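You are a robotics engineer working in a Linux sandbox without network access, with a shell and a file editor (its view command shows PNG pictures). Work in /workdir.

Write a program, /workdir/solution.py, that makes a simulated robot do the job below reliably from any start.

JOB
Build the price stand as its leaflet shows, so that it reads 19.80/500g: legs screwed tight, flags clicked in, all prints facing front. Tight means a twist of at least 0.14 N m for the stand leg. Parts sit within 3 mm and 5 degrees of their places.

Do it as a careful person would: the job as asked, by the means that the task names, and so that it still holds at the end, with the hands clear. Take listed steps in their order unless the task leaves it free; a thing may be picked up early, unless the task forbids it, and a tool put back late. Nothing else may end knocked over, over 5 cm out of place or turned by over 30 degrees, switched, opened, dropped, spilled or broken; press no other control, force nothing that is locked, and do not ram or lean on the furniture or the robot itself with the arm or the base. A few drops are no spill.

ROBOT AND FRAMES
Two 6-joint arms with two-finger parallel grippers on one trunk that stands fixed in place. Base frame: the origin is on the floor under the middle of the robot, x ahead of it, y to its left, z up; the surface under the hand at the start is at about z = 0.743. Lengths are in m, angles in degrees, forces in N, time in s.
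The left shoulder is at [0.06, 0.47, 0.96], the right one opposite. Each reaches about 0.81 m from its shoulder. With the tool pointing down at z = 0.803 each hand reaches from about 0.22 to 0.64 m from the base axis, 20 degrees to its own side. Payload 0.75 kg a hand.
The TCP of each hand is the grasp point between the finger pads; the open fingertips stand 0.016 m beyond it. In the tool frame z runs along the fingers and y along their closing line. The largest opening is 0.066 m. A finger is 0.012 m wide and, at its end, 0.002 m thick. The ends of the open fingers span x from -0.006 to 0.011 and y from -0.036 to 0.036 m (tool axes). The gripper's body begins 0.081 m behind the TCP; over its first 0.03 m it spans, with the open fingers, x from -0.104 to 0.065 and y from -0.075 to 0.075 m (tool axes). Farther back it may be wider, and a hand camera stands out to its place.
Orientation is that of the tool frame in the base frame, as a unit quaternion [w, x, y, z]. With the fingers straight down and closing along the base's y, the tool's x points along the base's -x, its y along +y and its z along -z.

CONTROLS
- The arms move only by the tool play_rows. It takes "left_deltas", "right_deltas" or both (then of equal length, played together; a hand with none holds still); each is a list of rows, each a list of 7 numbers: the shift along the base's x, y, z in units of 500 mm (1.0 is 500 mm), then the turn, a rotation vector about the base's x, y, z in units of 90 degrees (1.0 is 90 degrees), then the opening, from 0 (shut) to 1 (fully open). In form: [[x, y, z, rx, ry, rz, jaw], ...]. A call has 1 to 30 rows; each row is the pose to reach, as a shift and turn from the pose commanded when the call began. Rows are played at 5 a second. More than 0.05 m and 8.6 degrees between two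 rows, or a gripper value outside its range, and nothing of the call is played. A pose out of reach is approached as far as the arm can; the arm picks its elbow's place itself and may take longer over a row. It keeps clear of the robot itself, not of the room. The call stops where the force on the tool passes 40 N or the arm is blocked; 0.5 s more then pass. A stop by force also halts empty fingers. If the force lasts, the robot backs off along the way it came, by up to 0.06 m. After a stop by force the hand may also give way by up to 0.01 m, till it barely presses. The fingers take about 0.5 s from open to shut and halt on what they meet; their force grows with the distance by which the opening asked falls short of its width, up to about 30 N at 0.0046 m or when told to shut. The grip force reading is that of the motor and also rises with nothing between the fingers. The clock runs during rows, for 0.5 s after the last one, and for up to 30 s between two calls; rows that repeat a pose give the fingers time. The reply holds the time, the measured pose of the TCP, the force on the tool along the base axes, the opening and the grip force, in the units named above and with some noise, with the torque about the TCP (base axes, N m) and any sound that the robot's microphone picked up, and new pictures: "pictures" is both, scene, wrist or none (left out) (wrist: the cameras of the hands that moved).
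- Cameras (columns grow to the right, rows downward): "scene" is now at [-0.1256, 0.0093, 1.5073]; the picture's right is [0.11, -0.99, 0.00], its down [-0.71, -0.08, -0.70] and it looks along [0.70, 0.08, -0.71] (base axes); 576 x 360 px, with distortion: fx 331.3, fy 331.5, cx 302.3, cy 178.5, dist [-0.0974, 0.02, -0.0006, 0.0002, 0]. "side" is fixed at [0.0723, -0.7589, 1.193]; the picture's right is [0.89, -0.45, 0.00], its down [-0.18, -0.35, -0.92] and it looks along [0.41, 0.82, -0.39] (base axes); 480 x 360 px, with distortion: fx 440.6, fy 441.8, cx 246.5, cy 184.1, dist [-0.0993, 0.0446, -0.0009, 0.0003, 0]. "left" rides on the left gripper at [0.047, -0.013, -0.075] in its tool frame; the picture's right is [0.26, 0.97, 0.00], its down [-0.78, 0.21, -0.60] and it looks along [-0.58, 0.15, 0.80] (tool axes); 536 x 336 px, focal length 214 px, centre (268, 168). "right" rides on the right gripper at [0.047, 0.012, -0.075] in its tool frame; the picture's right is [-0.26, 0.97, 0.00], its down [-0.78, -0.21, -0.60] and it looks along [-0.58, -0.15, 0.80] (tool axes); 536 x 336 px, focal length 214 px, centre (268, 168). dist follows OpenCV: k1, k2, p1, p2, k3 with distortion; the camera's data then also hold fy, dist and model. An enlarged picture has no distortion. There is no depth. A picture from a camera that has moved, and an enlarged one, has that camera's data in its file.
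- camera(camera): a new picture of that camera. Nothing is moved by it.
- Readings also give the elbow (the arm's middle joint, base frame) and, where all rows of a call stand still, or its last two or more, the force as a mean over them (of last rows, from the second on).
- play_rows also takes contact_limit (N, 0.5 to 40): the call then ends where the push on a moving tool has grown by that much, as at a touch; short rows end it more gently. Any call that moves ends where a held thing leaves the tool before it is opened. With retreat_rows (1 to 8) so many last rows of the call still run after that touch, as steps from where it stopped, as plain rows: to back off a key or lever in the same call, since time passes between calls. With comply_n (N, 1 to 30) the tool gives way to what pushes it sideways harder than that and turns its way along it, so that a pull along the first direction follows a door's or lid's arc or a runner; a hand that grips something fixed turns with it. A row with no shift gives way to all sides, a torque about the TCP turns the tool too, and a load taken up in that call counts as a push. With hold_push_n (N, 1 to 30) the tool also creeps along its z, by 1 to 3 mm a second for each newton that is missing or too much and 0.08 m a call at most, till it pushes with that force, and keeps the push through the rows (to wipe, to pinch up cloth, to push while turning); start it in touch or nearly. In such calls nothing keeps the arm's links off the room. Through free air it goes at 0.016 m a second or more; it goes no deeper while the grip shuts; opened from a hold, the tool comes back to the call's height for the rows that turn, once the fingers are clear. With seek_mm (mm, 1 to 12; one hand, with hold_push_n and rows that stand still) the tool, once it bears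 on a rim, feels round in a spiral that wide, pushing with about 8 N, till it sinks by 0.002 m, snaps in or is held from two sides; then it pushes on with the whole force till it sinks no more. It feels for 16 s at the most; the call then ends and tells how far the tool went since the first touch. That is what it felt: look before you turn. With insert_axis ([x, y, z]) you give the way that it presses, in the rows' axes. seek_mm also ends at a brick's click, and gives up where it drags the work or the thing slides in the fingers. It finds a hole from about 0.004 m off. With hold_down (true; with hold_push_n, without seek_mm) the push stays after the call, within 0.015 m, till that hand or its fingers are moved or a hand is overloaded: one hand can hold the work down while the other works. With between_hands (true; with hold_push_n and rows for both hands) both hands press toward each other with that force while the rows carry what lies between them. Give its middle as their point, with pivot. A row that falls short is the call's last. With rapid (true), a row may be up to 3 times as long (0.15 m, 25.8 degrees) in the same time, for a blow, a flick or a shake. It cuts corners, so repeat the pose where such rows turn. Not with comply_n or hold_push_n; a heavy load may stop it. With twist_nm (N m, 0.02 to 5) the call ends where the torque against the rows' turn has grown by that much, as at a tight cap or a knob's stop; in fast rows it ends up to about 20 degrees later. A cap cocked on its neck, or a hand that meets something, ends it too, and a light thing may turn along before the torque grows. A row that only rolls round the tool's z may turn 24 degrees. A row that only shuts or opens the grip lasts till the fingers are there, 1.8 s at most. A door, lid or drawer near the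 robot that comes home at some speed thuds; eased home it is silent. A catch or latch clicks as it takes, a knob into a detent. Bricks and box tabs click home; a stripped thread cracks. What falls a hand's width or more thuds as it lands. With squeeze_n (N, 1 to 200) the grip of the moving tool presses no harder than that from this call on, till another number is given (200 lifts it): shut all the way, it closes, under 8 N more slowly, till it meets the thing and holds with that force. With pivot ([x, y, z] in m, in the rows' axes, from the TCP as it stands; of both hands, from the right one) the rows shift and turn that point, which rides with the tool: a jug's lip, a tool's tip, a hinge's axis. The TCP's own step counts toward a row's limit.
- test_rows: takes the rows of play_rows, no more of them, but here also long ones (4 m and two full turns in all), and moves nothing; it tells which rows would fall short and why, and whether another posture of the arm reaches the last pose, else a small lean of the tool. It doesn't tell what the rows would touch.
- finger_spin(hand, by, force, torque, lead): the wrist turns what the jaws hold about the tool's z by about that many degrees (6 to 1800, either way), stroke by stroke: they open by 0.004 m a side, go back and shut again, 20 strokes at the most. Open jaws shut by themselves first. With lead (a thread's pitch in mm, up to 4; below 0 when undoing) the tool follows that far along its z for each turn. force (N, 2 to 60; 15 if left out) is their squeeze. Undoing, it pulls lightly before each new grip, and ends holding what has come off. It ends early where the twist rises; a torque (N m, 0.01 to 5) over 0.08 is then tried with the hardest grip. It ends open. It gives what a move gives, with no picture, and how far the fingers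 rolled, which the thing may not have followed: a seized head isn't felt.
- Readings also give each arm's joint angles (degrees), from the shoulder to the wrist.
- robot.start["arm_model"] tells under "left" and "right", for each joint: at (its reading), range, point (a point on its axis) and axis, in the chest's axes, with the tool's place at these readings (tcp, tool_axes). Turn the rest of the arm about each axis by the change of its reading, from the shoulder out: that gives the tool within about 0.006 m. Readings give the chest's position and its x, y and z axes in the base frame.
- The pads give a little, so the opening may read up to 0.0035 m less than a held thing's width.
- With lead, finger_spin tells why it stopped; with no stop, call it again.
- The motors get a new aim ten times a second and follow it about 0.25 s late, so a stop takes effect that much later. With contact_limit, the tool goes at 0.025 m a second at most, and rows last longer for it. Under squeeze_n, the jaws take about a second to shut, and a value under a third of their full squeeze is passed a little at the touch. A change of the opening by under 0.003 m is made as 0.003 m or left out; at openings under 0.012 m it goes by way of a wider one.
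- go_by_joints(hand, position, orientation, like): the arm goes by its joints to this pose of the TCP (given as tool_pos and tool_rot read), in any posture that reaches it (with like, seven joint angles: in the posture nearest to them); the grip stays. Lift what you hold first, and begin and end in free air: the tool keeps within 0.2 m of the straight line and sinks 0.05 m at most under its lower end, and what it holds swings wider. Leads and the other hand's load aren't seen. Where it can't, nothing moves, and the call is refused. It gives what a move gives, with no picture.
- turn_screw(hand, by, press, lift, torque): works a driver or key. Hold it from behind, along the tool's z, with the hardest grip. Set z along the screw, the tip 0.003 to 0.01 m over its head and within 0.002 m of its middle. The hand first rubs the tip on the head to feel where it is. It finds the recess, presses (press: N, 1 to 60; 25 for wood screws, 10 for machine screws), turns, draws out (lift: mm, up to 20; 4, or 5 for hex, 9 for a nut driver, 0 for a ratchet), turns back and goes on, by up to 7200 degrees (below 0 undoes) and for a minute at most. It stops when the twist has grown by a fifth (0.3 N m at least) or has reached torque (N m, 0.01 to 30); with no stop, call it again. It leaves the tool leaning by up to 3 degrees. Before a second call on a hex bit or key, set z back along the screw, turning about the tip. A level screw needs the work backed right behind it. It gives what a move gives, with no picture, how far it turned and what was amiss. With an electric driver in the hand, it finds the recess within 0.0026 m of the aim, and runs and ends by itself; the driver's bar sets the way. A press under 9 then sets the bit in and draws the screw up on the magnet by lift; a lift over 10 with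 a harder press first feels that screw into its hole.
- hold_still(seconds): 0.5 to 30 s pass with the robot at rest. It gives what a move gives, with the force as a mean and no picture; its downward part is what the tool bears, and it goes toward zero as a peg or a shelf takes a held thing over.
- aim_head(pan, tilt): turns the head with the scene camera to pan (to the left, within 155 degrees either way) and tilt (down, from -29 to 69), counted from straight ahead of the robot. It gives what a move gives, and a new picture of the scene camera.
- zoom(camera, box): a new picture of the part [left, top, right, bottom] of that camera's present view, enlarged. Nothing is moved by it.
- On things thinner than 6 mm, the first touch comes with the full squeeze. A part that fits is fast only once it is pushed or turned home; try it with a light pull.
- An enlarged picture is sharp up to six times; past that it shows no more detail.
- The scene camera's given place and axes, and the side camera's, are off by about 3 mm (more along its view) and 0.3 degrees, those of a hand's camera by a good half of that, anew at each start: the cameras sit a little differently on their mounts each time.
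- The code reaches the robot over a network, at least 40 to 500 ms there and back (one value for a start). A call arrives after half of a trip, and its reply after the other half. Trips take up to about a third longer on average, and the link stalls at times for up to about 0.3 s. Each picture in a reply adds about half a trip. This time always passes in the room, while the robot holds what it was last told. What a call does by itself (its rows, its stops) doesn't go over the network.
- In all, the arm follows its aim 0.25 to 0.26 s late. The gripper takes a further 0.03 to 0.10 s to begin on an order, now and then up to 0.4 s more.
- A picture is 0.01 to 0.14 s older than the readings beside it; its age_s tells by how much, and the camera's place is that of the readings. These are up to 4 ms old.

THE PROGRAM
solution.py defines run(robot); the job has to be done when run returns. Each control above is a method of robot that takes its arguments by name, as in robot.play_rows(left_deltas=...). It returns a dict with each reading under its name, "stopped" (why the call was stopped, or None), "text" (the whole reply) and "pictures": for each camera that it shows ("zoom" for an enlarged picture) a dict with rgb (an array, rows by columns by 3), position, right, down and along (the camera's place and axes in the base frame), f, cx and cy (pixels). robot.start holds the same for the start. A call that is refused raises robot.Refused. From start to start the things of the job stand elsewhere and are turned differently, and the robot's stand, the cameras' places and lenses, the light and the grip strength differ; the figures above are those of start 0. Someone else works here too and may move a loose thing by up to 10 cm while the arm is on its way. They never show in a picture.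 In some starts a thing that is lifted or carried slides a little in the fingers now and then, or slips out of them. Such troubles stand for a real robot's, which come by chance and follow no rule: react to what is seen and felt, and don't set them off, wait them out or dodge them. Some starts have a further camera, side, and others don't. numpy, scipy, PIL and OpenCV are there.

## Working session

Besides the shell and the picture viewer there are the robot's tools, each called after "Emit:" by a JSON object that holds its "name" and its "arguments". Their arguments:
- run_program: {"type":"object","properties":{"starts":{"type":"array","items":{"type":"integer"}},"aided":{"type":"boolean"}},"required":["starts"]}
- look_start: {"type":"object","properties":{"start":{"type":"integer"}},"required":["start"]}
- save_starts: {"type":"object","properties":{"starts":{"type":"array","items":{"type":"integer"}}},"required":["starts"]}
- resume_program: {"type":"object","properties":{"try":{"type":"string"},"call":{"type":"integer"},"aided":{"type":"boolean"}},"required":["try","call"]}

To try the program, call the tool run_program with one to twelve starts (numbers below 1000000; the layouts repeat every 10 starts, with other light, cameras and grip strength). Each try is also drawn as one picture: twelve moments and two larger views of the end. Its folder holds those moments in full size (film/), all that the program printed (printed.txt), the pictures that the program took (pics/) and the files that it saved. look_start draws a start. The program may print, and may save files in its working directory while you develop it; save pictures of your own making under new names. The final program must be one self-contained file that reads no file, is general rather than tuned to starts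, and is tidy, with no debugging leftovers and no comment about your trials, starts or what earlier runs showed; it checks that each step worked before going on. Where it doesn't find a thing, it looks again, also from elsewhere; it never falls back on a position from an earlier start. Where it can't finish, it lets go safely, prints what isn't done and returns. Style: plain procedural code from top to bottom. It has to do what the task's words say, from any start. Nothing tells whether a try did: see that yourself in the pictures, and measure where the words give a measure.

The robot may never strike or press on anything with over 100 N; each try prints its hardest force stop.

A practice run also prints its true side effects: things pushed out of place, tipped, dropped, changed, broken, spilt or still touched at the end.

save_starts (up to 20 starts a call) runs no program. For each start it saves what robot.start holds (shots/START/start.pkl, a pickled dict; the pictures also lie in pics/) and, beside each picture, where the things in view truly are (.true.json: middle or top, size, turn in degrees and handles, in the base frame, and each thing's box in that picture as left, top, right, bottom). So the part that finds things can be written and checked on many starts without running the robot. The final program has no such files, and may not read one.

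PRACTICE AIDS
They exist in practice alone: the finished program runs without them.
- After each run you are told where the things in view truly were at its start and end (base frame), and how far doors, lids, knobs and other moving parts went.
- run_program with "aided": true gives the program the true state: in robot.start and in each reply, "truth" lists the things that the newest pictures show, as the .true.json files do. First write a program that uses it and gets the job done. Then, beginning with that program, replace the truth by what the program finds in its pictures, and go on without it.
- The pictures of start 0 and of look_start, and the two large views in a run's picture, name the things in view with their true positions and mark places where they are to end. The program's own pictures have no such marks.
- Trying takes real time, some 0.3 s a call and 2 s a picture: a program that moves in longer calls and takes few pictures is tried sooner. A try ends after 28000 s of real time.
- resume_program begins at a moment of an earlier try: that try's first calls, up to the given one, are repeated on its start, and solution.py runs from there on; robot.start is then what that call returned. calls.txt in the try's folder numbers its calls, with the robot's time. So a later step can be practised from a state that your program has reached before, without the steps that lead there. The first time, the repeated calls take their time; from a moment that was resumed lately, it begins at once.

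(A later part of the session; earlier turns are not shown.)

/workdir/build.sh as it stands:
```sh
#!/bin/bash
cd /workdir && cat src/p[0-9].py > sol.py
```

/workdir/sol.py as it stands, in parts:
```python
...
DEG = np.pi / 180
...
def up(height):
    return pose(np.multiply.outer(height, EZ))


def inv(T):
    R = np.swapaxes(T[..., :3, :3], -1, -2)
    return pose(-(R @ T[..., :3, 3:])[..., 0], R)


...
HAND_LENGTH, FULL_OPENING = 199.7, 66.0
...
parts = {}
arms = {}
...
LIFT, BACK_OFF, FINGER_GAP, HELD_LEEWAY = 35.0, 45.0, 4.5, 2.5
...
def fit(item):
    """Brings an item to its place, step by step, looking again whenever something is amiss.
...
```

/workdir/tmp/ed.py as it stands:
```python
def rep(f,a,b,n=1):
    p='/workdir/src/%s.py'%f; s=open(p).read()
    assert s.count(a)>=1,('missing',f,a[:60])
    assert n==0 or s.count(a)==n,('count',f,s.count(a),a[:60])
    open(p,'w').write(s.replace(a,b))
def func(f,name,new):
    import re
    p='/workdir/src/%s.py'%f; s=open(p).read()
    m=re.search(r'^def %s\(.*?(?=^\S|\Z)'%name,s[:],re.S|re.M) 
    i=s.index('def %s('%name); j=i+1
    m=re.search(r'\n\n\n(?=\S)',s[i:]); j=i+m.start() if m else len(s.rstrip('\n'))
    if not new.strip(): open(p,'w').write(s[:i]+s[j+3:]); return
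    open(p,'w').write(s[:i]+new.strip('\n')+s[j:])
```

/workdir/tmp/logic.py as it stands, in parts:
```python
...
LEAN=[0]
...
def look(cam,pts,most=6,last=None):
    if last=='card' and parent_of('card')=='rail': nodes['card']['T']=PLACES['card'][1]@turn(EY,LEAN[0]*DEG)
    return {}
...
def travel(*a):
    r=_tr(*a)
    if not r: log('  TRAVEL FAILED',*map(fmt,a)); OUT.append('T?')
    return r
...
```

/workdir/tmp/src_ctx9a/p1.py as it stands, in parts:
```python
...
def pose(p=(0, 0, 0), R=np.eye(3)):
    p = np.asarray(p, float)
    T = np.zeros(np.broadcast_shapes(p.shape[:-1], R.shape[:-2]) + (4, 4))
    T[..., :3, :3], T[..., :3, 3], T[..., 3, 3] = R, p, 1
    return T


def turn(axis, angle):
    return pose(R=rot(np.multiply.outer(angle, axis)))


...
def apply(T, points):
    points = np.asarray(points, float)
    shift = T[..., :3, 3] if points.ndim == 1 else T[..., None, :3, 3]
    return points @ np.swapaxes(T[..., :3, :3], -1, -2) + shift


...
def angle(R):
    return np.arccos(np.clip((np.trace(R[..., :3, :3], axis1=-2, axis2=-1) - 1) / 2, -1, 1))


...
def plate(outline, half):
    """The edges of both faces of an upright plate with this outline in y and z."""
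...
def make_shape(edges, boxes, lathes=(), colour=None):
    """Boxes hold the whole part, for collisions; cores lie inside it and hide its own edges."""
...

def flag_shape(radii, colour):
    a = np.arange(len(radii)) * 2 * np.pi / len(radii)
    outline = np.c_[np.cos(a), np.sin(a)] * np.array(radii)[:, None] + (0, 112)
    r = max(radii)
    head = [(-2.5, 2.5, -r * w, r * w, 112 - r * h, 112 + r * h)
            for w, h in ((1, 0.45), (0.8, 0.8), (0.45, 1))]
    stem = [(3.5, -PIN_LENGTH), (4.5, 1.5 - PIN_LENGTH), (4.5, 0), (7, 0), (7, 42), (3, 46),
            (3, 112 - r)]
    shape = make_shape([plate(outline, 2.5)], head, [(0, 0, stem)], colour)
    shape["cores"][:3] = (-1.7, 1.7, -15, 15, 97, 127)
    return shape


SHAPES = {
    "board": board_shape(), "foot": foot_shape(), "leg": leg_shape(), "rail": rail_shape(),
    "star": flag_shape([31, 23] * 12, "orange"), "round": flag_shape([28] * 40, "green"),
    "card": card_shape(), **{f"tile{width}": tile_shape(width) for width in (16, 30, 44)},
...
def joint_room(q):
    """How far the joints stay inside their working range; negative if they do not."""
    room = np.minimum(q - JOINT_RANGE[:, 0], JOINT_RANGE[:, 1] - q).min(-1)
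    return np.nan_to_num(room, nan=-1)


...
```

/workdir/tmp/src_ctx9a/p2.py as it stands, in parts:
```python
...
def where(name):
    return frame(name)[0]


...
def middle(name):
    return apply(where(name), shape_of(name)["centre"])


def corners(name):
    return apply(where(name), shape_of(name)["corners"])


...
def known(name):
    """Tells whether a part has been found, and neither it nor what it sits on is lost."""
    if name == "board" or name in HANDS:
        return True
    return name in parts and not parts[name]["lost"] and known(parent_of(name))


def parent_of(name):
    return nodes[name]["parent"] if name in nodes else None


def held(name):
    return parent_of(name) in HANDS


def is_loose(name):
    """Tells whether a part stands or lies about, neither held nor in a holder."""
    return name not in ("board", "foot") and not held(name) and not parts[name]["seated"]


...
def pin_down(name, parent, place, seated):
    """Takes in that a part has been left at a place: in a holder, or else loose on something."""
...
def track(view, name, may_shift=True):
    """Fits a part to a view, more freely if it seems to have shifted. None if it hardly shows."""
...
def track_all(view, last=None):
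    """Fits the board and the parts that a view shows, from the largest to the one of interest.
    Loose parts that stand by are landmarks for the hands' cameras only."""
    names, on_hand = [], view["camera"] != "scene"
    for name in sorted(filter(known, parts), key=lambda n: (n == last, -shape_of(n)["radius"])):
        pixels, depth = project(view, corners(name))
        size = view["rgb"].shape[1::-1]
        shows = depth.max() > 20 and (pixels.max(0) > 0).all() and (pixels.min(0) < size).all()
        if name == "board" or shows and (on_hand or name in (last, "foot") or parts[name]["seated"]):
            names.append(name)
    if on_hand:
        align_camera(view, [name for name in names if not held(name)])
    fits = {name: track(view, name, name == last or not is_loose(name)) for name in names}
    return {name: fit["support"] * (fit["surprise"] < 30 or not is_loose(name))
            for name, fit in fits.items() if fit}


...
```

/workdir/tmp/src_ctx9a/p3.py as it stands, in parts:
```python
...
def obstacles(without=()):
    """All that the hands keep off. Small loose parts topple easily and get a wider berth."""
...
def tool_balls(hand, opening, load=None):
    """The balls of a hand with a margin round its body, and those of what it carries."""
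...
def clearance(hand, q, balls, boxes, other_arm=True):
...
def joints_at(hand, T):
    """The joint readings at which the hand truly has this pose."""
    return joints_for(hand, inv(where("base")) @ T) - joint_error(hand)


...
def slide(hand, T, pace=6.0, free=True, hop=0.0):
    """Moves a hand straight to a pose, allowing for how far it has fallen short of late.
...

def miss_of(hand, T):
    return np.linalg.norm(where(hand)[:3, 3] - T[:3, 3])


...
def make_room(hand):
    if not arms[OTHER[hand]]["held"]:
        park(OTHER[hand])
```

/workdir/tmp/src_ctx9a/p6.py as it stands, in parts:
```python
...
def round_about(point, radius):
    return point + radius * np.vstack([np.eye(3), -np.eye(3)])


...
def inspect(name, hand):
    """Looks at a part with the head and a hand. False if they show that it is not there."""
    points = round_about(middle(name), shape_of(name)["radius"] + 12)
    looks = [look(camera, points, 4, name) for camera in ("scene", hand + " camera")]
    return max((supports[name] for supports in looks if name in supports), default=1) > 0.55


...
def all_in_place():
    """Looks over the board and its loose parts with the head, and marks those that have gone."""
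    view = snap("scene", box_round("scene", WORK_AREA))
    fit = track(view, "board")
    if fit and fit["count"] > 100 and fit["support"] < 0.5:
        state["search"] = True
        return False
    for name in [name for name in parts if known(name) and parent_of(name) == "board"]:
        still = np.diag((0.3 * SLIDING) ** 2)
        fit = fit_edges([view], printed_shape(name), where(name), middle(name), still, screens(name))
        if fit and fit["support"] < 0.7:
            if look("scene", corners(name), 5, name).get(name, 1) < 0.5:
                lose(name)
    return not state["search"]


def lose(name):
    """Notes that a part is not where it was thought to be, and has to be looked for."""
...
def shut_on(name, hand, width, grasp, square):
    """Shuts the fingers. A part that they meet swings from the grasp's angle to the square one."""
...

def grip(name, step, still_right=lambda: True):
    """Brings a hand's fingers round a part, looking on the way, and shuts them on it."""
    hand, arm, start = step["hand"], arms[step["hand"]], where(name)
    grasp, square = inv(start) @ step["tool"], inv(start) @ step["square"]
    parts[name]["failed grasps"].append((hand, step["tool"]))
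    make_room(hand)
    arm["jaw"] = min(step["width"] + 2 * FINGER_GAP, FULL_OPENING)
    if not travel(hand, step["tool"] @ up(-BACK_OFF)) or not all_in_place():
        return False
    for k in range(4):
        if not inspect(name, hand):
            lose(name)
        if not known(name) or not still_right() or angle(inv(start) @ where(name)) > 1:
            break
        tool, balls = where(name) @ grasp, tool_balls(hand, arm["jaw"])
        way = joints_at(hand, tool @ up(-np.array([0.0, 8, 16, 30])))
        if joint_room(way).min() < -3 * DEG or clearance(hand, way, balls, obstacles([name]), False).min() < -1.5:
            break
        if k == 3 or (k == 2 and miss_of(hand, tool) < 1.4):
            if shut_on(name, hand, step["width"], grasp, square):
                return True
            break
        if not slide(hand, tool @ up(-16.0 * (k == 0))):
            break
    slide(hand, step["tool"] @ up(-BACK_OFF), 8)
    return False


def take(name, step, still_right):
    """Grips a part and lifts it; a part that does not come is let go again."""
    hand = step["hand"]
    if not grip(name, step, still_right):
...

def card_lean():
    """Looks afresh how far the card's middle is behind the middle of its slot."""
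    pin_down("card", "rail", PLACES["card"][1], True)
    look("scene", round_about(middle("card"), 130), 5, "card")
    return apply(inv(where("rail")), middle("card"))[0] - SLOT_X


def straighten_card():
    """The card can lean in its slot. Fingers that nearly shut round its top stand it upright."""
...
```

```bash
cd /workdir/tmp && cat > e9a.py <<'E'
from ed import *
func('p1','flag_shape','''
def flag_shape(radii, colour):
    a = np.arange(len(radii)) * 2 * np.pi / len(radii)
    outline = np.c_[np.cos(a), np.sin(a)] * np.array(radii)[:, None] + (0, 112)
    r = max(radii)
    head = [(-2.5, 2.5, -r * w, r * w, 112 - r * h, 112 + r * h)
            for w, h in ((1, 0.45), (0.8, 0.8), (0.45, 1))]
    stem = [(3.5, -PIN_LENGTH), (4.5, 1.5 - PIN_LENGTH), (4.5, 0), (7, 0), (7, 39), (3, 46),
            (3, 112 - r)]
    shape = make_shape([plate(outline, 2)], head, [(0, 0, stem)], colour)
    shape["cores"][:3] = (-1.2, 1.2, -15, 15, 97, 127)
    rounded = np.abs(shape["edges"][:, 2] - 43) < 10
    return dict(shape, edges=shape["edges"][~rounded])
''')
rep('p1','flag_shape([31, 23] * 12','flag_shape([30.7, 23] * 12')
rep('p2','''    fits = {name: track(view, name, name == last or not is_loose(name)) for name in names}''',
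'''    fits = {name: track(view, name, name in (last, "board", "foot", "rail") or held(name)) for name in names}''')
func('p6','grip','''
def grip(name, step, still_right=lambda: True):
    """Brings a hand's fingers round a part, looking on the way, and shuts them on it."""
    hand, arm, start = step["hand"], arms[step["hand"]], where(name)
    grasp, square = inv(start) @ step["tool"], inv(start) @ step["square"]
    parts[name]["failed grasps"].append((hand, step["tool"]))
    make_room(hand)
    arm["jaw"] = min(step["width"] + 2 * FINGER_GAP, FULL_OPENING)
    if not travel(hand, step["tool"] @ up(-BACK_OFF)) or not all_in_place():
        return False
    stages = [BACK_OFF, 16, 0, 0, None]
    for k in range(len(stages)):
        if not inspect(name, hand):
            lose(name)
        if not known(name) or not still_right() or angle(inv(start) @ where(name)) > 1:
            break
        tool, balls = where(name) @ grasp, tool_balls(hand, arm["jaw"])
        way = joints_at(hand, tool @ up(-np.array([0, 8, 16, 30, BACK_OFF])))
        if joint_room(way).min() < -3 * DEG or clearance(hand, way, balls, obstacles([name]), False).min() < -1.5:
            break
        if k == 0 and np.linalg.norm((inv(tool) @ where(hand))[:2, 3]) < 3.5:
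            stages.pop(0)
        if stages[k] is None or (stages[k - 1] == 0 and miss_of(hand, tool) < 1.4):
            if shut_on(name, hand, step["width"], grasp, square):
                return True
            break
        if not advance(hand, tool @ up(-stages[k])):
            break
    slide(hand, where(hand) @ up((inv(where(hand)) @ step["tool"])[2, 3] - BACK_OFF), 8)
    return False
''')
rep('p3','''def miss_of(hand, T):''','''def advance(hand, T):
    """Slides a hand to a pose. False if it cannot, or if its fingers have run into something."""
    if slide(hand, T) and (inv(T) @ where(hand))[2, 3] > -8:
        return True
    arms[hand]["aim"] = None
    return False


def miss_of(hand, T):''')
rep('p6','''    for name in [name for name in parts if known(name) and parent_of(name) == "board"]:''',
'''    for name in [name for name in parts if known(name) and (parent_of(name) == "board" or name == "rail")]:''')
rep('p6','''        if fit and fit["support"] < 0.7:
            if look("scene", corners(name), 5, name).get(name, 1) < 0.5:
                lose(name)''','''        if fit and fit["support"] < 0.7 and not held(name):
            if look("scene", corners(name), 5, name).get(name, 1) < 0.5:
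                lose(name)''')
func('p6','card_lean','''
def card_lean():
    """Looks afresh how far the card's middle is behind the middle of its slot."""
    pin_down("card", "rail", PLACES["card"][1], True)
    if look("scene", round_about(middle("card"), 130), 5, "card").get("card", 0) < 0.55:
        lose("card")
    return apply(inv(where("rail")), middle("card"))[0] - SLOT_X
''')
E
python3 e9a.py && cd .. && cat tmp/d7.py | head -60; cat tmp/logic.py | head -80
```

```text
from emu import *
import os; os.makedirs('/workdir/tmp/w',exist_ok=True); os.chdir('/workdir/tmp/w')
hook_views(); SNAP[0]=False
_ad=sol.adopt
def adopt(v,f): AD.append('%s/%s %.2f/%.2f/%.2f'%(f['kind'],f['rest'][:3],f['fit']['support'],f['outline'],f['mark'])); _ad(v,f)
AD=[]; sol.adopt=adopt
for s in [int(a) for a in sys.argv[1:]]:
    open('log.txt','w'); t0=time.time(); e=Emu(s); begin(e); state['lens']['scene']=e.start['pictures']['scene']; state['search']=False
    add_node('base','board',np.eye(4))
    assert all(calibrate_mount(h) for h in HANDS)
    e.goto(0); assert find_board(np.array([450.,0,750]))
    for x in ():
        for y in (-140,140): look('scene',round_about(np.array([x,y,0]),130))
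    for k in range(len(e.D['shots'])):
        cam=e.goto(k); v=snap(cam,box_round(cam,WORK_AREA)); f=sol.track_all(v); print(cam,{k:round(x,2) for k,x in f.items() if x<0.75},end=' ')
        for kinds in SEARCH_ORDER: find_in(v,kinds,np.array([(0,0,0),(0,200,0),(0,-200,0),(190,0,0)][k],float))
        print('missing',[k for k in COUNTS if missing(k)],'weak',[a for a in AD if float(a.split('/')[-2])<1.05 or float(a.split('/')[-1])<1.45]); AD.clear()
    tp=truth_parts(s); print(s,' '.join('%s:%d/%d/%d'%(t,np.linalg.norm(middle(n)-tp[t][1][:3,3]),angle(inv(tp[t][1])@where(n))/DEG,best_reading(n)[2]) for t in TILES for n in [tile_named(t)] if n),'%.0fs'%(time.time()-t0))
    pickle.dump((dict(cov=state['cov'],lens=state['lens']),nodes,parts,arms),open('/workdir/data/found%d.pkl'%s,'wb'))
"""kinematic dry run: perfect robot, no vision"""
from dev import *
import os, traceback
os.makedirs('/workdir/tmp/w',exist_ok=True)
class Bot:
    n=0; Refused=ValueError
    def hold_still(s,**k): return {}
def setup(s):
    st,no,pa,ar=pickle.load(open('/workdir/data/found%d.pkl'%s,'rb'))
    for a,b in ((state,st),(nodes,no),(parts,pa),(arms,ar)): a.clear(); a.update(b)
    state.update(daring=False,robot=Bot(),snaps=0,knocks=0,search=False,reply=dict(clock=0),progress=lambda i,d:(log('PROGRESS',i,d),OUT.append('%s%s'%(i.replace(' ','')[:5],'' if d or i=='straight' else '!!'))))
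    for h in HANDS:
        T=pose((270,430*SIDE[h],1090))@turn(EY,180*DEG); sol.note_joints(h,joints_for(h,T)); arms[h].update(held=None,opening=66,jaw=66,command=None,aim=None,trim=np.zeros(6)); nodes[h]['T']=np.eye(4)
OUT=[]; EXPECT=[0]; PLACE={}
def send(commands,**o):
    state['robot'].n+=1; state['reply']['clock']+=1+0.2*len(list(commands.values())[0])
    for h,c in commands.items():
        q=joints_for(h,c[-1]); assert joint_room(q)>-5*DEG,q/DEG
        sol.note_joints(h,q)
        if not arms[h]['held'] or arms[h]['jaw']>0: arms[h]['opening']=arms[h]['jaw']
    if 'twist_nm' in o:
        for n in parts:
            if parent_of(n)=='foot' and n.startswith('leg') and np.linalg.norm(middle(n)-where(list(commands)[0])[:3,3])<60: nodes[n]['T'][2,3]=12.5
        return 'torque'
    if len(commands)==2: state['snaps']+=1
def set_jaw(h,o,**k):
    arms[h]['jaw']=float(np.clip(o,0,66)); arms[h]['opening']=arms[h]['jaw'] or EXPECT[0]-1
sol.send=send; sol.set_jaw=set_jaw; sol.command_for=lambda h,q,*a,**k: links(h,q)[6]
sol.look=lambda *a,**k:{}; sol.all_in_place=lambda: True; sol.tighten=lambda h,a:0.2 if EXPECT[0]==18 else 0.3
def survey(*a,**k):
    for h in HANDS: sol.park(h)
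    state['search']=False
sol.survey=survey
_grip,_screw,_put,_let=sol.grip,sol.wind,sol.put,sol.let_go
def grip(n,step,*a): EXPECT[0]=step['width']; OUT.append(step['hand'][0]); return _grip(n,step,*a)
def screw(*a): EXPECT[0]=a[2]['width']; r=_screw(*a); OUT.append('w%.1f'%r); return r
def put(n,parent,place,depth): PLACE[n]=place; return _put(n,parent,place,depth)
def let_go(n,*a):
    _let(n,*a)
    if n in PLACE: nodes[n]['T']=PLACE.pop(n).copy()
    elif n in('star','round'): nodes[n]['T']=PLACES[n][1]@up(-1.6)
sol.grip,sol.wind,sol.put,sol.let_go=grip,screw,put,let_go
_click,_str=sol.click_flags,sol.straighten_card
LEAN=[0]
def click():
    r=_click(); LEAN[0]=3.3; return r
def straighten():
    n=state['robot'].n; _str()
    if state['robot'].n>n+3: LEAN[0]=0; OUT.append('S')
def look(cam,pts,most=6,last=None):
    if last=='card' and parent_of('card')=='rail': nodes['card']['T']=PLACES['card'][1]@turn(EY,LEAN[0]*DEG)
    return {}
sol.look=look
sol.click_flags,sol.straighten_card=click,straighten
hook_moves(); trace('lose','plan','grip','put','screw','click_flags','set_aside','clear_way','fit')
_tr=sol.travel
def travel(*a):
    r=_tr(*a)
    if not r: log('  TRAVEL FAILED',*map(fmt,a)); OUT.append('T?')
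    return r
sol.travel=travel
if __name__=='__main__':
    for s in [int(a) for a in sys.argv[1:]] or range(30,40):
        os.makedirs('/workdir/tmp/w/%d'%s,exist_ok=True); os.chdir('/workdir/tmp/w/%d'%s); open('log.txt','w'); setup(s); OUT.clear(); t=time.time()
        try: OUT.append(str(sol.build()))
        except Exception: print(traceback.format_exc()[-700:])
        print(s,' '.join(OUT),'%.0fs'%(time.time()-t),flush=True)
```

```bash
cd /workdir/tmp && cat > e9b.py <<'E'
from ed import *
func('p6','grip','''
def grip(name, step, still_right=lambda: True):
    """Brings a hand's fingers round a part, looking on the way, and shuts them on it."""
    hand, arm, start = step["hand"], arms[step["hand"]], where(name)
    grasp, square = inv(start) @ step["tool"], inv(start) @ step["square"]

    def tool(back):
        return where(name) @ grasp @ up(-back)

    def still_good():
        if not inspect(name, hand):
            lose(name)
        if not known(name) or not still_right() or angle(inv(start) @ where(name)) > 1:
            return False
        way, balls = joints_at(hand, tool(np.array([0, 8, 16, 30]))), tool_balls(hand, arm["jaw"])
        return (joint_room(way).min() > -3 * DEG
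                and clearance(hand, way, balls, obstacles([name]), False).min() > -1.5)

    def move_to(back):
        return advance(hand, tool(back)) and still_good()

    def correct(back, tolerance):
        return miss_of(hand, tool(back)) < tolerance or move_to(back)

    parts[name]["failed grasps"].append((hand, step["tool"]))
    make_room(hand)
    arm["jaw"] = min(step["width"] + 2 * FINGER_GAP, FULL_OPENING)
    if not travel(hand, tool(BACK_OFF)) or not all_in_place():
        return False
    if (still_good() and correct(BACK_OFF, 4.5) and move_to(16) and correct(16, 4.5)
            and move_to(0) and correct(0, 1.4) and shut_on(name, hand, step["width"], grasp, square)):
        return True
    slide(hand, where(hand) @ up((inv(where(hand)) @ step["tool"])[2, 3] - BACK_OFF), 8)
    return False
''')
rep('p6','''    for name in [name for name in parts if known(name) and (parent_of(name) == "board" or name == "rail")]:''',
'''    for name in [name for name in parts if known(name) and not held(name)
                 and (parent_of(name) == "board" or name == "rail")]:''')
rep('p6','''        if fit and fit["support"] < 0.7 and not held(name):''','''        if fit and fit["support"] < 0.7:''')
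E
python3 e9b.py && cd .. && ./build.sh && (./py tmp/logic.py 30 31 32 33 34 > tmp/l1.txt 2>&1 & sleep 3; ./py tmp/d7.py 30 33 36 > tmp/l2.txt 2>&1; wait; cat tmp/l1.txt tmp/l2.txt | cut -c1-250)
```

```text
30 l l w0.2 w0.3 leftl r w0.2 w0.3 right r rail r r r yuan r one r nine r point l r eight l r r zero l weigh r card l star r round l r click strai card!! ['card', 'star', 'round'] 34s
31 l l w0.2 w0.3 leftl r r w0.2 w0.3 right r rail r l yuan l l l l one r nine r point l eight r zero l weigh r card S l star r round l r click strai card!! ['card', 'star', 'round'] 45s
32 l l w0.2 w0.3 leftl r r w0.2 w0.3 right l rail r yuan l one r nine r point l l eight r zero l weigh l card S l star r round l r click strai card!! ['card', 'star', 'round'] 21s
33 l w0.2 w0.3 leftl r w0.2 w0.3 right r rail r r yuan l one r nine r point r l l l eight r r r r zero l weigh r card S l star r round l r click strai card!! ['card', 'star', 'round'] 77s
34 l w0.2 w0.3 leftl l l r r w0.2 w0.3 right l rail l yuan l one r r l nine r l point l eight l zero l weigh l card S l star r round l r click strai card!! ['card', 'star', 'round'] 33s
scene {} missing ['tile30'] weak ['card/boa 0.99/0.75/1.57', 'leg/lyi 0.94/0.78/1.59', 'leg/lyi 0.84/0.62/1.36']
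left camera {'card': np.float64(0.72), 'leg 1': np.float64(0.74)} missing ['tile30'] weak []
right camera {} missing ['tile30'] weak []
left camera {} missing [] weak []
30 yuan:0/0/25 one:0/0/3 nine:0/1/8 point:0/0/17 eight:0/0/1 zero:1/1/5 weight:0/0/6 three:0/0/12 five:0/0/12 seven:0/0/23 36s
scene {} missing [] weak ['card/boa 1.00/0.87/1.63', 'leg/lyi 0.92/0.79/1.58', 'leg/lyi 0.91/0.75/1.53']
left camera {'card': np.float64(0.69)} missing [] weak []
right camera {'tile30 7': np.float64(0.69)} missing [] weak []
left camera {'foot': np.float64(0.72)} missing [] weak []
33 yuan:0/7/21 one:4/0/15 nine:0/0/11 point:0/0/15 eight:0/0/18 zero:1/0/19 weight:0/0/7 three:0/0/12 five:0/0/12 seven:0/0/23 33s
scene {} missing [] weak ['card/boa 0.97/0.74/1.54', 'leg/lyi 0.92/0.76/1.56', 'leg/lyi 0.75/0.66/1.30']
left camera {} missing [] weak []
right camera {'card': np.float64(0.7), 'tile30 5': np.float64(0.56), 'tile30 7': np.float64(0.72)} missing [] weak []
left camera {} missing [] weak []
36 yuan:0/1/15 one:0/0/1 nine:0/0/3 point:0/0/15 eight:0/0/4 zero:1/179/0 weight:0/0/7 three:0/0/12 five:0/0/12 seven:0/0/25 36s
```

```bash
cd /workdir && python3 - <<'E'
s=open('tmp/logic.py').read()
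s=s.replace("""turn(EY,LEAN[0]*DEG)
    return {}""","""turn(EY,LEAN[0]*DEG)
    return {last:1}""")
open('tmp/logic.py','w').write(s)
E
(./py tmp/logic.py 35 36 > tmp/l1.txt 2>&1 & sleep 3; ./py tmp/logic.py 37 38 39 > tmp/l2.txt 2>&1; wait; cat tmp/l1.txt tmp/l2.txt | cut -c1-250); cat solution.py
```

```text
35 l l l r w0.2 w0.3 leftl r w0.2 w0.3 right r r rail r yuan l r one r r r nine r point l eight r zero l r weigh r card l star r round l r click S strai [] 42s
36 l w0.2 w0.3 leftl r w0.2 w0.3 right r rail r r yuan l one l nine r point l eight r r r zero l weigh r card l star r round l r click S strai [] 32s
37 l w0.2 w0.3 leftl r w0.2 w0.3 right r rail r yuan l one r nine r point l l eight r zero l r weigh r card l star r round l r click S strai [] 19s
38 l l w0.2 w0.3 leftl r w0.2 w0.3 right r l l rail r l yuan l one l nine r l point l eight r r r zero l weigh l card l star r round l r click S strai [] 44s
39 l w0.2 w0.3 leftl r w0.2 w0.3 right l rail l yuan l one r nine r l point l eight r zero l weigh l card l star r round l r click S strai [] 16s
import sys; sys.path.insert(0,'/workdir')
from dev import *
import traceback
def run(robot):
    hooks(); rec=Rec(robot); orig=sol.begin
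    def begin(r): orig(r); state['progress']=progress
    sol.begin=begin
    ready=sol.get_ready
    def get_ready(r):
        ok=ready(r); progress('ready',ok); return ok
    sol.get_ready=get_ready
    try: sol.run(rec)
    except Exception: log(traceback.format_exc()); print(traceback.format_exc()[-600:]); checkpoint('crash')
    dump_parts()
```

Emit:
{"name": "run_program", "arguments": {"starts": [137,139,140,141,142,143,146,148]}}

```text
start 137: the program ran to its end; ended at 1501 s after 866 calls; force stops 0; side effects: none; picture: runs/027_start137/film.png
truly, at the start (base frame, m): tile rail middle [0.561, -0.051, 0.769], turned -91.0 degrees; yuan tile middle [0.475, -0.328, 0.771], turned 34.0 degrees; number one tile middle [0.612, 0.135, 0.78], turned 32.0 degrees; number nine tile middle [0.348, -0.069, 0.779], turned 88.0 degrees; point tile middle [0.621, -0.265, 0.781], turned -90.0 degrees; number eight tile middle [0.5, 0.132, 0.779], turned -10.0 degrees; number zero tile middle [0.588, -0.337, 0.771], turned 17.0 degrees; weight tile middle [0.505, 0.185, 0.78], turned -90.0 degrees; red name card middle [0.645, -0.04, 0.815], turned -90.0 degrees; stand leg middle [0.393, 0.122, 0.762], turned 94.0 degrees; stand leg middle [0.405, -0.195, 0.783], turned -90.0 degrees; orange star flag middle [0.38, 0.02, 0.833], turned -90.0 degrees; green round flag middle [0.38, -0.1, 0.831], turned -90.0 degrees; number three tile middle [0.447, 0.185, 0.78], turned -90.0 degrees; number five tile middle [0.389, -0.265, 0.78], turned -90.0 degrees; stand foot middle [0.48, -0.04, 0.763], turned -90.0 degrees
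truly, at the end (base frame, m): tile rail middle [0.472, -0.037, 0.83], turned -89.0 degrees; yuan tile middle [0.46, 0.065, 0.861], turned -88.0 degrees; number one tile middle [0.461, 0.031, 0.861], turned -89.0 degrees; number nine tile middle [0.462, -0.003, 0.861], turned -89.0 degrees; point tile middle [0.463, -0.03, 0.861], turned -89.0 degrees; number eight tile middle [0.464, -0.057, 0.861], turned -88.0 degrees; number zero tile middle [0.464, -0.091, 0.861], turned -89.0 degrees; weight tile middle [0.465, -0.132, 0.861], turned -89.0 degrees; red name card middle [0.483, -0.037, 0.895], turned -89.0 degrees; stand leg middle [0.47, 0.043, 0.795], turned 130.0 degrees; stand leg middle [0.474, -0.117, 0.795], turned 21.0 degrees; orange star flag middle [0.468, 0.099, 0.913], turned -89.0 degrees; green round flag middle [0.475, -0.173, 0.911], turned -89.0 degrees; clear divider middle [0.44, -0.448, 0.79], turned 0.0 degrees; clear divider middle [0.44, -0.41, 0.79], turned 0.0 degrees; clear divider middle [0.44, -0.486, 0.79], turned 0.0 degrees

start 139: the program ran to its end; ended at 1435 s after 819 calls; force stops 0; side effects: none; picture: runs/027_start139/film.png
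truly, at the start (base frame, m): tile rail middle [0.535, 0.09, 0.768], turned -90.0 degrees; yuan tile middle [0.307, -0.115, 0.779], turned 69.0 degrees; number one tile middle [0.455, 0.262, 0.779], turned 42.0 degrees; number nine tile middle [0.298, -0.036, 0.779], turned 128.0 degrees; point tile middle [0.571, -0.135, 0.78], turned -90.0 degrees; number eight tile middle [0.535, 0.269, 0.779], turned 121.0 degrees; number zero tile middle [0.302, -0.159, 0.779], turned -99.0 degrees; weight tile middle [0.455, 0.315, 0.78], turned -90.0 degrees; red name card middle [0.595, 0.09, 0.814], turned -90.0 degrees; stand leg middle [0.354, 0.252, 0.762], turned -87.0 degrees; stand leg middle [0.378, -0.076, 0.764], turned 22.0 degrees; orange star flag middle [0.33, 0.15, 0.832], turned -90.0 degrees; green round flag middle [0.33, 0.03, 0.831], turned -90.0 degrees; number five tile middle [0.339, -0.135, 0.78], turned -90.0 degrees; clear divider middle [0.39, -0.26, 0.79], turned 0.0 degrees; clear divider middle [0.39, -0.298, 0.79], turned 0.0 degrees
truly, at the end (base frame, m): tile rail middle [0.426, 0.091, 0.83], turned -92.0 degrees; yuan tile middle [0.421, 0.193, 0.861], turned -92.0 degrees; number one tile middle [0.42, 0.159, 0.861], turned -92.0 degrees; number nine tile middle [0.418, 0.126, 0.861], turned -92.0 degrees; point tile middle [0.417, 0.099, 0.861], turned -92.0 degrees; number eight tile middle [0.416, 0.072, 0.861], turned -92.0 degrees; number zero tile middle [0.415, 0.038, 0.861], turned -92.0 degrees; weight tile middle [0.413, -0.003, 0.861], turned -92.0 degrees; red name card middle [0.437, 0.091, 0.895], turned -92.0 degrees; stand leg middle [0.429, 0.172, 0.795], turned 137.0 degrees; stand leg middle [0.423, 0.012, 0.795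], turned -117.0 degrees; orange star flag middle [0.431, 0.227, 0.913], turned -92.0 degrees; green round flag middle [0.421, -0.044, 0.911], turned -92.0 degrees; purple price tag middle [0.335, -0.45, 0.768], turned -90.0 degrees; clear divider middle [0.39, -0.374, 0.79], turned 0.0 degrees; clear divider middle [0.39, -0.336, 0.79], turned 0.0 degrees

start 140: the program ran to its end; ended at 1543 s after 971 calls; force stops 0; side effects: none; picture: runs/027_start140/film.png
truly, at the start (base frame, m): tile rail middle [0.535, -0.01, 0.768], turned -90.0 degrees; yuan tile middle [0.656, -0.183, 0.748], turned -71.0 degrees; number one tile middle [0.309, -0.016, 0.779], turned 176.0 degrees; number nine tile middle [0.382, -0.298, 0.771], turned -136.0 degrees; point tile middle [0.571, -0.235, 0.78], turned -90.0 degrees; number eight tile middle [0.599, 0.136, 0.779], turned -174.0 degrees; number zero tile middle [0.625, -0.064, 0.771], turned -108.0 degrees; weight tile middle [0.455, 0.215, 0.78], turned -90.0 degrees; red name card middle [0.595, -0.01, 0.814], turned -90.0 degrees; stand leg middle [0.354, 0.127, 0.762], turned -173.0 degrees; stand leg middle [0.355, -0.165, 0.782], turned -90.0 degrees; orange star flag middle [0.33, 0.05, 0.832], turned -90.0 degrees; green round flag middle [0.33, -0.07, 0.831], turned -90.0 degrees; number five tile middle [0.339, -0.235, 0.78], turned -90.0 degrees; stand foot middle [0.43, -0.01, 0.763], turned -90.0 degrees; number three tile middle [0.397, 0.215, 0.78], turned -90.0 degrees
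truly, at the end (base frame, m): tile rail middle [0.43, -0.01, 0.83], turned -90.0 degrees; yuan tile middle [0.42, 0.092, 0.861], turned -90.0 degrees; number one tile middle [0.42, 0.058, 0.861], turned -90.0 degrees; number nine tile middle [0.421, 0.025, 0.861], turned -90.0 degrees; point tile middle [0.42, -0.002, 0.861], turned -90.0 degrees; number eight tile middle [0.421, -0.03, 0.861], turned -90.0 degrees; number zero tile middle [0.421, -0.063, 0.861], turned -90.0 degrees; weight tile middle [0.421, -0.105, 0.861], turned -90.0 degrees; red name card middle [0.441, -0.009, 0.895], turned -90.0 degrees; stand leg middle [0.43, 0.07, 0.795], turned 72.0 degrees; stand leg middle [0.429, -0.09, 0.795], turned 18.0 degrees; orange star flag middle [0.429, 0.126, 0.913], turned -90.0 degrees; green round flag middle [0.43, -0.146, 0.911], turned -90.0 degrees; clear divider middle [0.39, -0.436, 0.79], turned 0.0 degrees; clear divider middle [0.39, -0.398, 0.79], turned 0.0 degrees; clear divider middle [0.39, -0.474, 0.79], turned 0.0 degrees

start 141: the program ran to its end; ended at 2003 s after 1151 calls; force stops 0; side effects: none; picture: runs/027_start141/film.png
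truly, at the start (base frame, m): tile rail middle [0.535, -0.01, 0.768], turned -90.0 degrees; yuan tile middle [0.414, -0.189, 0.779], turned 123.0 degrees; number one tile middle [0.659, 0.212, 0.748], turned -84.0 degrees; number nine tile middle [0.527, -0.188, 0.779], turned -118.0 degrees; point tile middle [0.571, -0.235, 0.78], turned -90.0 degrees; number eight tile middle [0.471, 0.266, 0.771], turned -22.0 degrees; number zero tile middle [0.308, -0.139, 0.779], turned -67.0 degrees; weight tile middle [0.455, 0.215, 0.78], turned -90.0 degrees; red name card middle [0.595, -0.01, 0.814], turned -90.0 degrees; stand leg middle [0.359, 0.123, 0.762], turned -84.0 degrees; stand leg middle [0.369, -0.157, 0.762], turned -70.0 degrees; orange star flag middle [0.33, 0.05, 0.832], turned -90.0 degrees; green round flag middle [0.33, -0.07, 0.831], turned -90.0 degrees; number three tile middle [0.397, 0.215, 0.78], turned -90.0 degrees; stand foot middle [0.43, -0.01, 0.763], turned -90.0 degrees; number five tile middle [0.339, -0.235, 0.78], turned -90.0 degrees
truly, at the end (base frame, m): tile rail middle [0.429, -0.01, 0.83], turned -90.0 degrees; yuan tile middle [0.42, 0.092, 0.861], turned -90.0 degrees; number one tile middle [0.42, 0.058, 0.861], turned -91.0 degrees; number nine tile middle [0.42, 0.024, 0.861], turned -90.0 degrees; point tile middle [0.42, -0.002, 0.861], turned -90.0 degrees; number eight tile middle [0.419, -0.03, 0.861], turned -90.0 degrees; number zero tile middle [0.42, -0.064, 0.861], turned -90.0 degrees; weight tile middle [0.419, -0.105, 0.861], turned -90.0 degrees; red name card middle [0.44, -0.009, 0.895], turned -90.0 degrees; stand leg middle [0.43, 0.07, 0.795], turned 37.0 degrees; stand leg middle [0.429,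 -0.09, 0.795], turned -86.0 degrees; orange star flag middle [0.429, 0.126, 0.913], turned -90.0 degrees; green round flag middle [0.428, -0.146, 0.911], turned -91.0 degrees; clear divider middle [0.39, -0.436, 0.79], turned 0.0 degrees; clear divider middle [0.39, -0.398, 0.79], turned 0.0 degrees; clear divider middle [0.39, -0.474, 0.79], turned 0.0 degrees

start 142: the program ran to its end; ended at 1563 s after 833 calls; force stops 0; side effects: none; picture: runs/027_start142/film.png
truly, at the start (base frame, m): tile rail middle [0.535, 0.04, 0.768], turned -90.0 degrees; yuan tile middle [0.403, -0.245, 0.771], turned 63.0 degrees; number one tile middle [0.583, 0.203, 0.779], turned -119.0 degrees; number nine tile middle [0.417, -0.125, 0.779], turned -20.0 degrees; point tile middle [0.571, -0.185, 0.78], turned -90.0 degrees; number eight tile middle [0.279, -0.034, 0.768], turned 90.0 degrees; number zero tile middle [0.473, -0.24, 0.771], turned -164.0 degrees; weight tile middle [0.455, 0.265, 0.78], turned -90.0 degrees; red name card middle [0.595, 0.04, 0.814], turned -90.0 degrees; stand leg middle [0.329, 0.177, 0.762], turned -153.0 degrees; stand leg middle [0.344, -0.127, 0.762], turned -84.0 degrees; orange star flag middle [0.33, 0.1, 0.832], turned -90.0 degrees; green round flag middle [0.33, -0.02, 0.831], turned -90.0 degrees; number three tile middle [0.397, 0.265, 0.78], turned -90.0 degrees; stand foot middle [0.43, 0.04, 0.763], turned -90.0 degrees; number five tile middle [0.339, -0.185, 0.78], turned -90.0 degrees
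truly, at the end (base frame, m): tile rail middle [0.43, 0.039, 0.83], turned -91.0 degrees; yuan tile middle [0.422, 0.141, 0.861], turned -90.0 degrees; number one tile middle [0.422, 0.107, 0.861], turned -90.0 degrees; number nine tile middle [0.422, 0.074, 0.861], turned -90.0 degrees; point tile middle [0.422, 0.046, 0.861], turned -91.0 degrees; number eight tile middle [0.421, 0.019, 0.861], turned -90.0 degrees; number zero tile middle [0.421, -0.014, 0.861], turned -91.0 degrees; weight tile middle [0.42, -0.056, 0.861], turned -90.0 degrees; red name card middle [0.441, 0.039, 0.895], turned -90.0 degrees; stand leg middle [0.431, 0.12, 0.795], turned 30.0 degrees; stand leg middle [0.43, -0.04, 0.795], turned -96.0 degrees; orange star flag middle [0.432, 0.175, 0.913], turned -90.0 degrees; green round flag middle [0.429, -0.097, 0.911], turned -90.0 degrees; clear divider middle [0.39, -0.424, 0.79], turned 0.0 degrees; clear divider middle [0.39, -0.386, 0.79], turned 0.0 degrees; purple price tag middle [0.335, -0.5, 0.768], turned -90.0 degrees

start 143: the program ran to its end; ended at 1706 s after 945 calls; force stops 0; side effects: none; picture: runs/027_start143/film.png
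truly, at the start (base frame, m): tile rail middle [0.535, -0.01, 0.768], turned -90.0 degrees; yuan tile middle [0.529, -0.32, 0.764], turned 161.0 degrees; number one tile middle [0.36, 0.278, 0.771], turned -127.0 degrees; number nine tile middle [0.303, -0.171, 0.779], turned 91.0 degrees; point tile middle [0.571, -0.235, 0.78], turned -90.0 degrees; number eight tile middle [0.251, 0.133, 0.745], turned 91.0 degrees; number zero tile middle [0.657, -0.208, 0.748], turned -79.0 degrees; weight tile middle [0.455, 0.215, 0.78], turned -90.0 degrees; red name card middle [0.595, -0.01, 0.814], turned -90.0 degrees; stand leg middle [0.355, 0.145, 0.782], turned -90.0 degrees; stand leg middle [0.355, -0.165, 0.782], turned -90.0 degrees; orange star flag middle [0.33, 0.05, 0.832], turned -90.0 degrees; green round flag middle [0.33, -0.07, 0.831], turned -90.0 degrees; number five tile middle [0.339, -0.235, 0.78], turned -90.0 degrees; stand foot middle [0.43, -0.01, 0.763], turned -90.0 degrees; number three tile middle [0.397, 0.215, 0.78], turned -90.0 degrees
truly, at the end (base frame, m): tile rail middle [0.429, -0.011, 0.83], turned -90.0 degrees; yuan tile middle [0.421, 0.091, 0.861], turned -91.0 degrees; number one tile middle [0.42, 0.057, 0.861], turned -91.0 degrees; number nine tile middle [0.42, 0.023, 0.861], turned -91.0 degrees; point tile middle [0.419, -0.004, 0.861], turned -91.0 degrees; number eight tile middle [0.42, -0.031, 0.861], turned -90.0 degrees; number zero tile middle [0.42, -0.064, 0.861], turned -90.0 degrees; weight tile middle [0.419, -0.105, 0.861], turned -90.0 degrees; red name card middle [0.44, -0.011, 0.895], turned -91.0 degrees; stand leg middle [0.43, 0.07, 0.795], turned -15.0 degrees; stand leg middle [0.428,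 -0.09, 0.795], turned 149.0 degrees; orange star flag middle [0.43, 0.125, 0.913], turned -91.0 degrees; green round flag middle [0.428, -0.147, 0.911], turned -90.0 degrees; clear divider middle [0.39, -0.436, 0.79], turned 0.0 degrees; clear divider middle [0.39, -0.398, 0.79], turned 0.0 degrees; clear divider middle [0.39, -0.474, 0.79], turned 0.0 degrees

start 146: the program ran to its end; ended at 1447 s after 967 calls; force stops 0; side effects: none; picture: runs/027_start146/film.png
truly, at the start (base frame, m): tile rail middle [0.535, -0.01, 0.768], turned -90.0 degrees; yuan tile middle [0.311, -0.184, 0.779], turned 46.0 degrees; number one tile middle [0.604, 0.117, 0.779], turned -179.0 degrees; number nine tile middle [0.328, -0.117, 0.779], turned -4.0 degrees; point tile middle [0.571, -0.235, 0.78], turned -90.0 degrees; number eight tile middle [0.298, 0.256, 0.771], turned 52.0 degrees; number zero tile middle [0.63, -0.329, 0.745], turned 5.0 degrees; weight tile middle [0.455, 0.215, 0.78], turned -90.0 degrees; red name card middle [0.595, -0.01, 0.814], turned -90.0 degrees; stand leg middle [0.366, 0.143, 0.762], turned -135.0 degrees; stand leg middle [0.355, -0.165, 0.782], turned -90.0 degrees; orange star flag middle [0.33, 0.05, 0.832], turned -90.0 degrees; green round flag middle [0.33, -0.07, 0.831], turned -90.0 degrees; number five tile middle [0.339, -0.235, 0.78], turned -90.0 degrees; number three tile middle [0.397, 0.215, 0.78], turned -90.0 degrees; stand foot middle [0.43, -0.01, 0.763], turned -90.0 degrees
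truly, at the end (base frame, m): tile rail middle [0.429, -0.01, 0.83], turned -90.0 degrees; yuan tile middle [0.421, 0.092, 0.861], turned -90.0 degrees; number one tile middle [0.42, 0.058, 0.861], turned -90.0 degrees; number nine tile middle [0.42, 0.024, 0.861], turned -90.0 degrees; point tile middle [0.42, -0.003, 0.861], turned -91.0 degrees; number eight tile middle [0.42, -0.03, 0.861], turned -90.0 degrees; number zero tile middle [0.419, -0.064, 0.861], turned -90.0 degrees; weight tile middle [0.419, -0.105, 0.861], turned -90.0 degrees; red name card middle [0.44, -0.01, 0.895], turned -90.0 degrees; stand leg middle [0.43, 0.07, 0.795], turned 40.0 degrees; stand leg middle [0.428, -0.09, 0.795], turned 177.0 degrees; orange star flag middle [0.43, 0.126, 0.913], turned -91.0 degrees; green round flag middle [0.428, -0.146, 0.911], turned -90.0 degrees; clear divider middle [0.39, -0.436, 0.79], turned 0.0 degrees; clear divider middle [0.39, -0.398, 0.79], turned 0.0 degrees; clear divider middle [0.39, -0.474, 0.79], turned 0.0 degrees

start 148: the program ran to its end; ended at 927 s after 546 calls; force stops 0; side effects: none; picture: runs/027_start148/film.png
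truly, at the start (base frame, m): tile rail middle [0.582, 0.061, 0.768], turned 91.0 degrees; yuan tile middle [0.491, -0.185, 0.771], turned 48.0 degrees; number one tile middle [0.607, 0.268, 0.779], turned 5.0 degrees; number nine tile middle [0.417, 0.006, 0.779], turned 101.0 degrees; point tile middle [0.621, -0.135, 0.78], turned -90.0 degrees; number eight tile middle [0.348, 0.299, 0.779], turned 85.0 degrees; number zero tile middle [0.566, -0.208, 0.757], turned -120.0 degrees; weight tile middle [0.505, 0.315, 0.78], turned -90.0 degrees; red name card middle [0.645, 0.09, 0.814], turned -90.0 degrees; stand leg middle [0.404, 0.262, 0.762], turned -72.0 degrees; stand leg middle [0.405, -0.065, 0.782], turned -90.0 degrees; orange star flag middle [0.38, 0.15, 0.832], turned -90.0 degrees; green round flag middle [0.38, 0.03, 0.831], turned -90.0 degrees; number five tile middle [0.389, -0.135, 0.78], turned -90.0 degrees; clear divider middle [0.44, -0.26, 0.79], turned 0.0 degrees; clear divider middle [0.44, -0.298, 0.79], turned 0.0 degrees
truly, at the end (base frame, m): tile rail middle [0.582, 0.061, 0.768], turned 91.0 degrees; yuan tile middle [0.491, -0.185, 0.771], turned 48.0 degrees; number one tile middle [0.607, 0.268, 0.779], turned 5.0 degrees; number nine tile middle [0.371, -0.048, 0.779], turned 0.0 degrees; point tile middle [0.621, -0.135, 0.78], turned -90.0 degrees; number eight tile middle [0.349, 0.3, 0.779], turned 85.0 degrees; number zero tile middle [0.566, -0.208, 0.757], turned -120.0 degrees; weight tile middle [0.506, 0.315, 0.78], turned -90.0 degrees; red name card middle [0.645, 0.09, 0.814], turned -90.0 degrees; stand leg middle [0.481, 0.172, 0.795], turned 146.0 degrees; stand leg middle [0.479, 0.012, 0.795],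 turned -107.0 degrees; orange star flag middle [0.38, 0.151, 0.832], turned -90.0 degrees; green round flag middle [0.38, 0.031, 0.831], turned -90.0 degrees; purple price tag middle [0.385, -0.45, 0.768], turned -90.0 degrees; clear divider middle [0.44, -0.374, 0.79], turned 0.0 degrees; clear divider middle [0.44, -0.336, 0.79], turned 0.0 degrees
```

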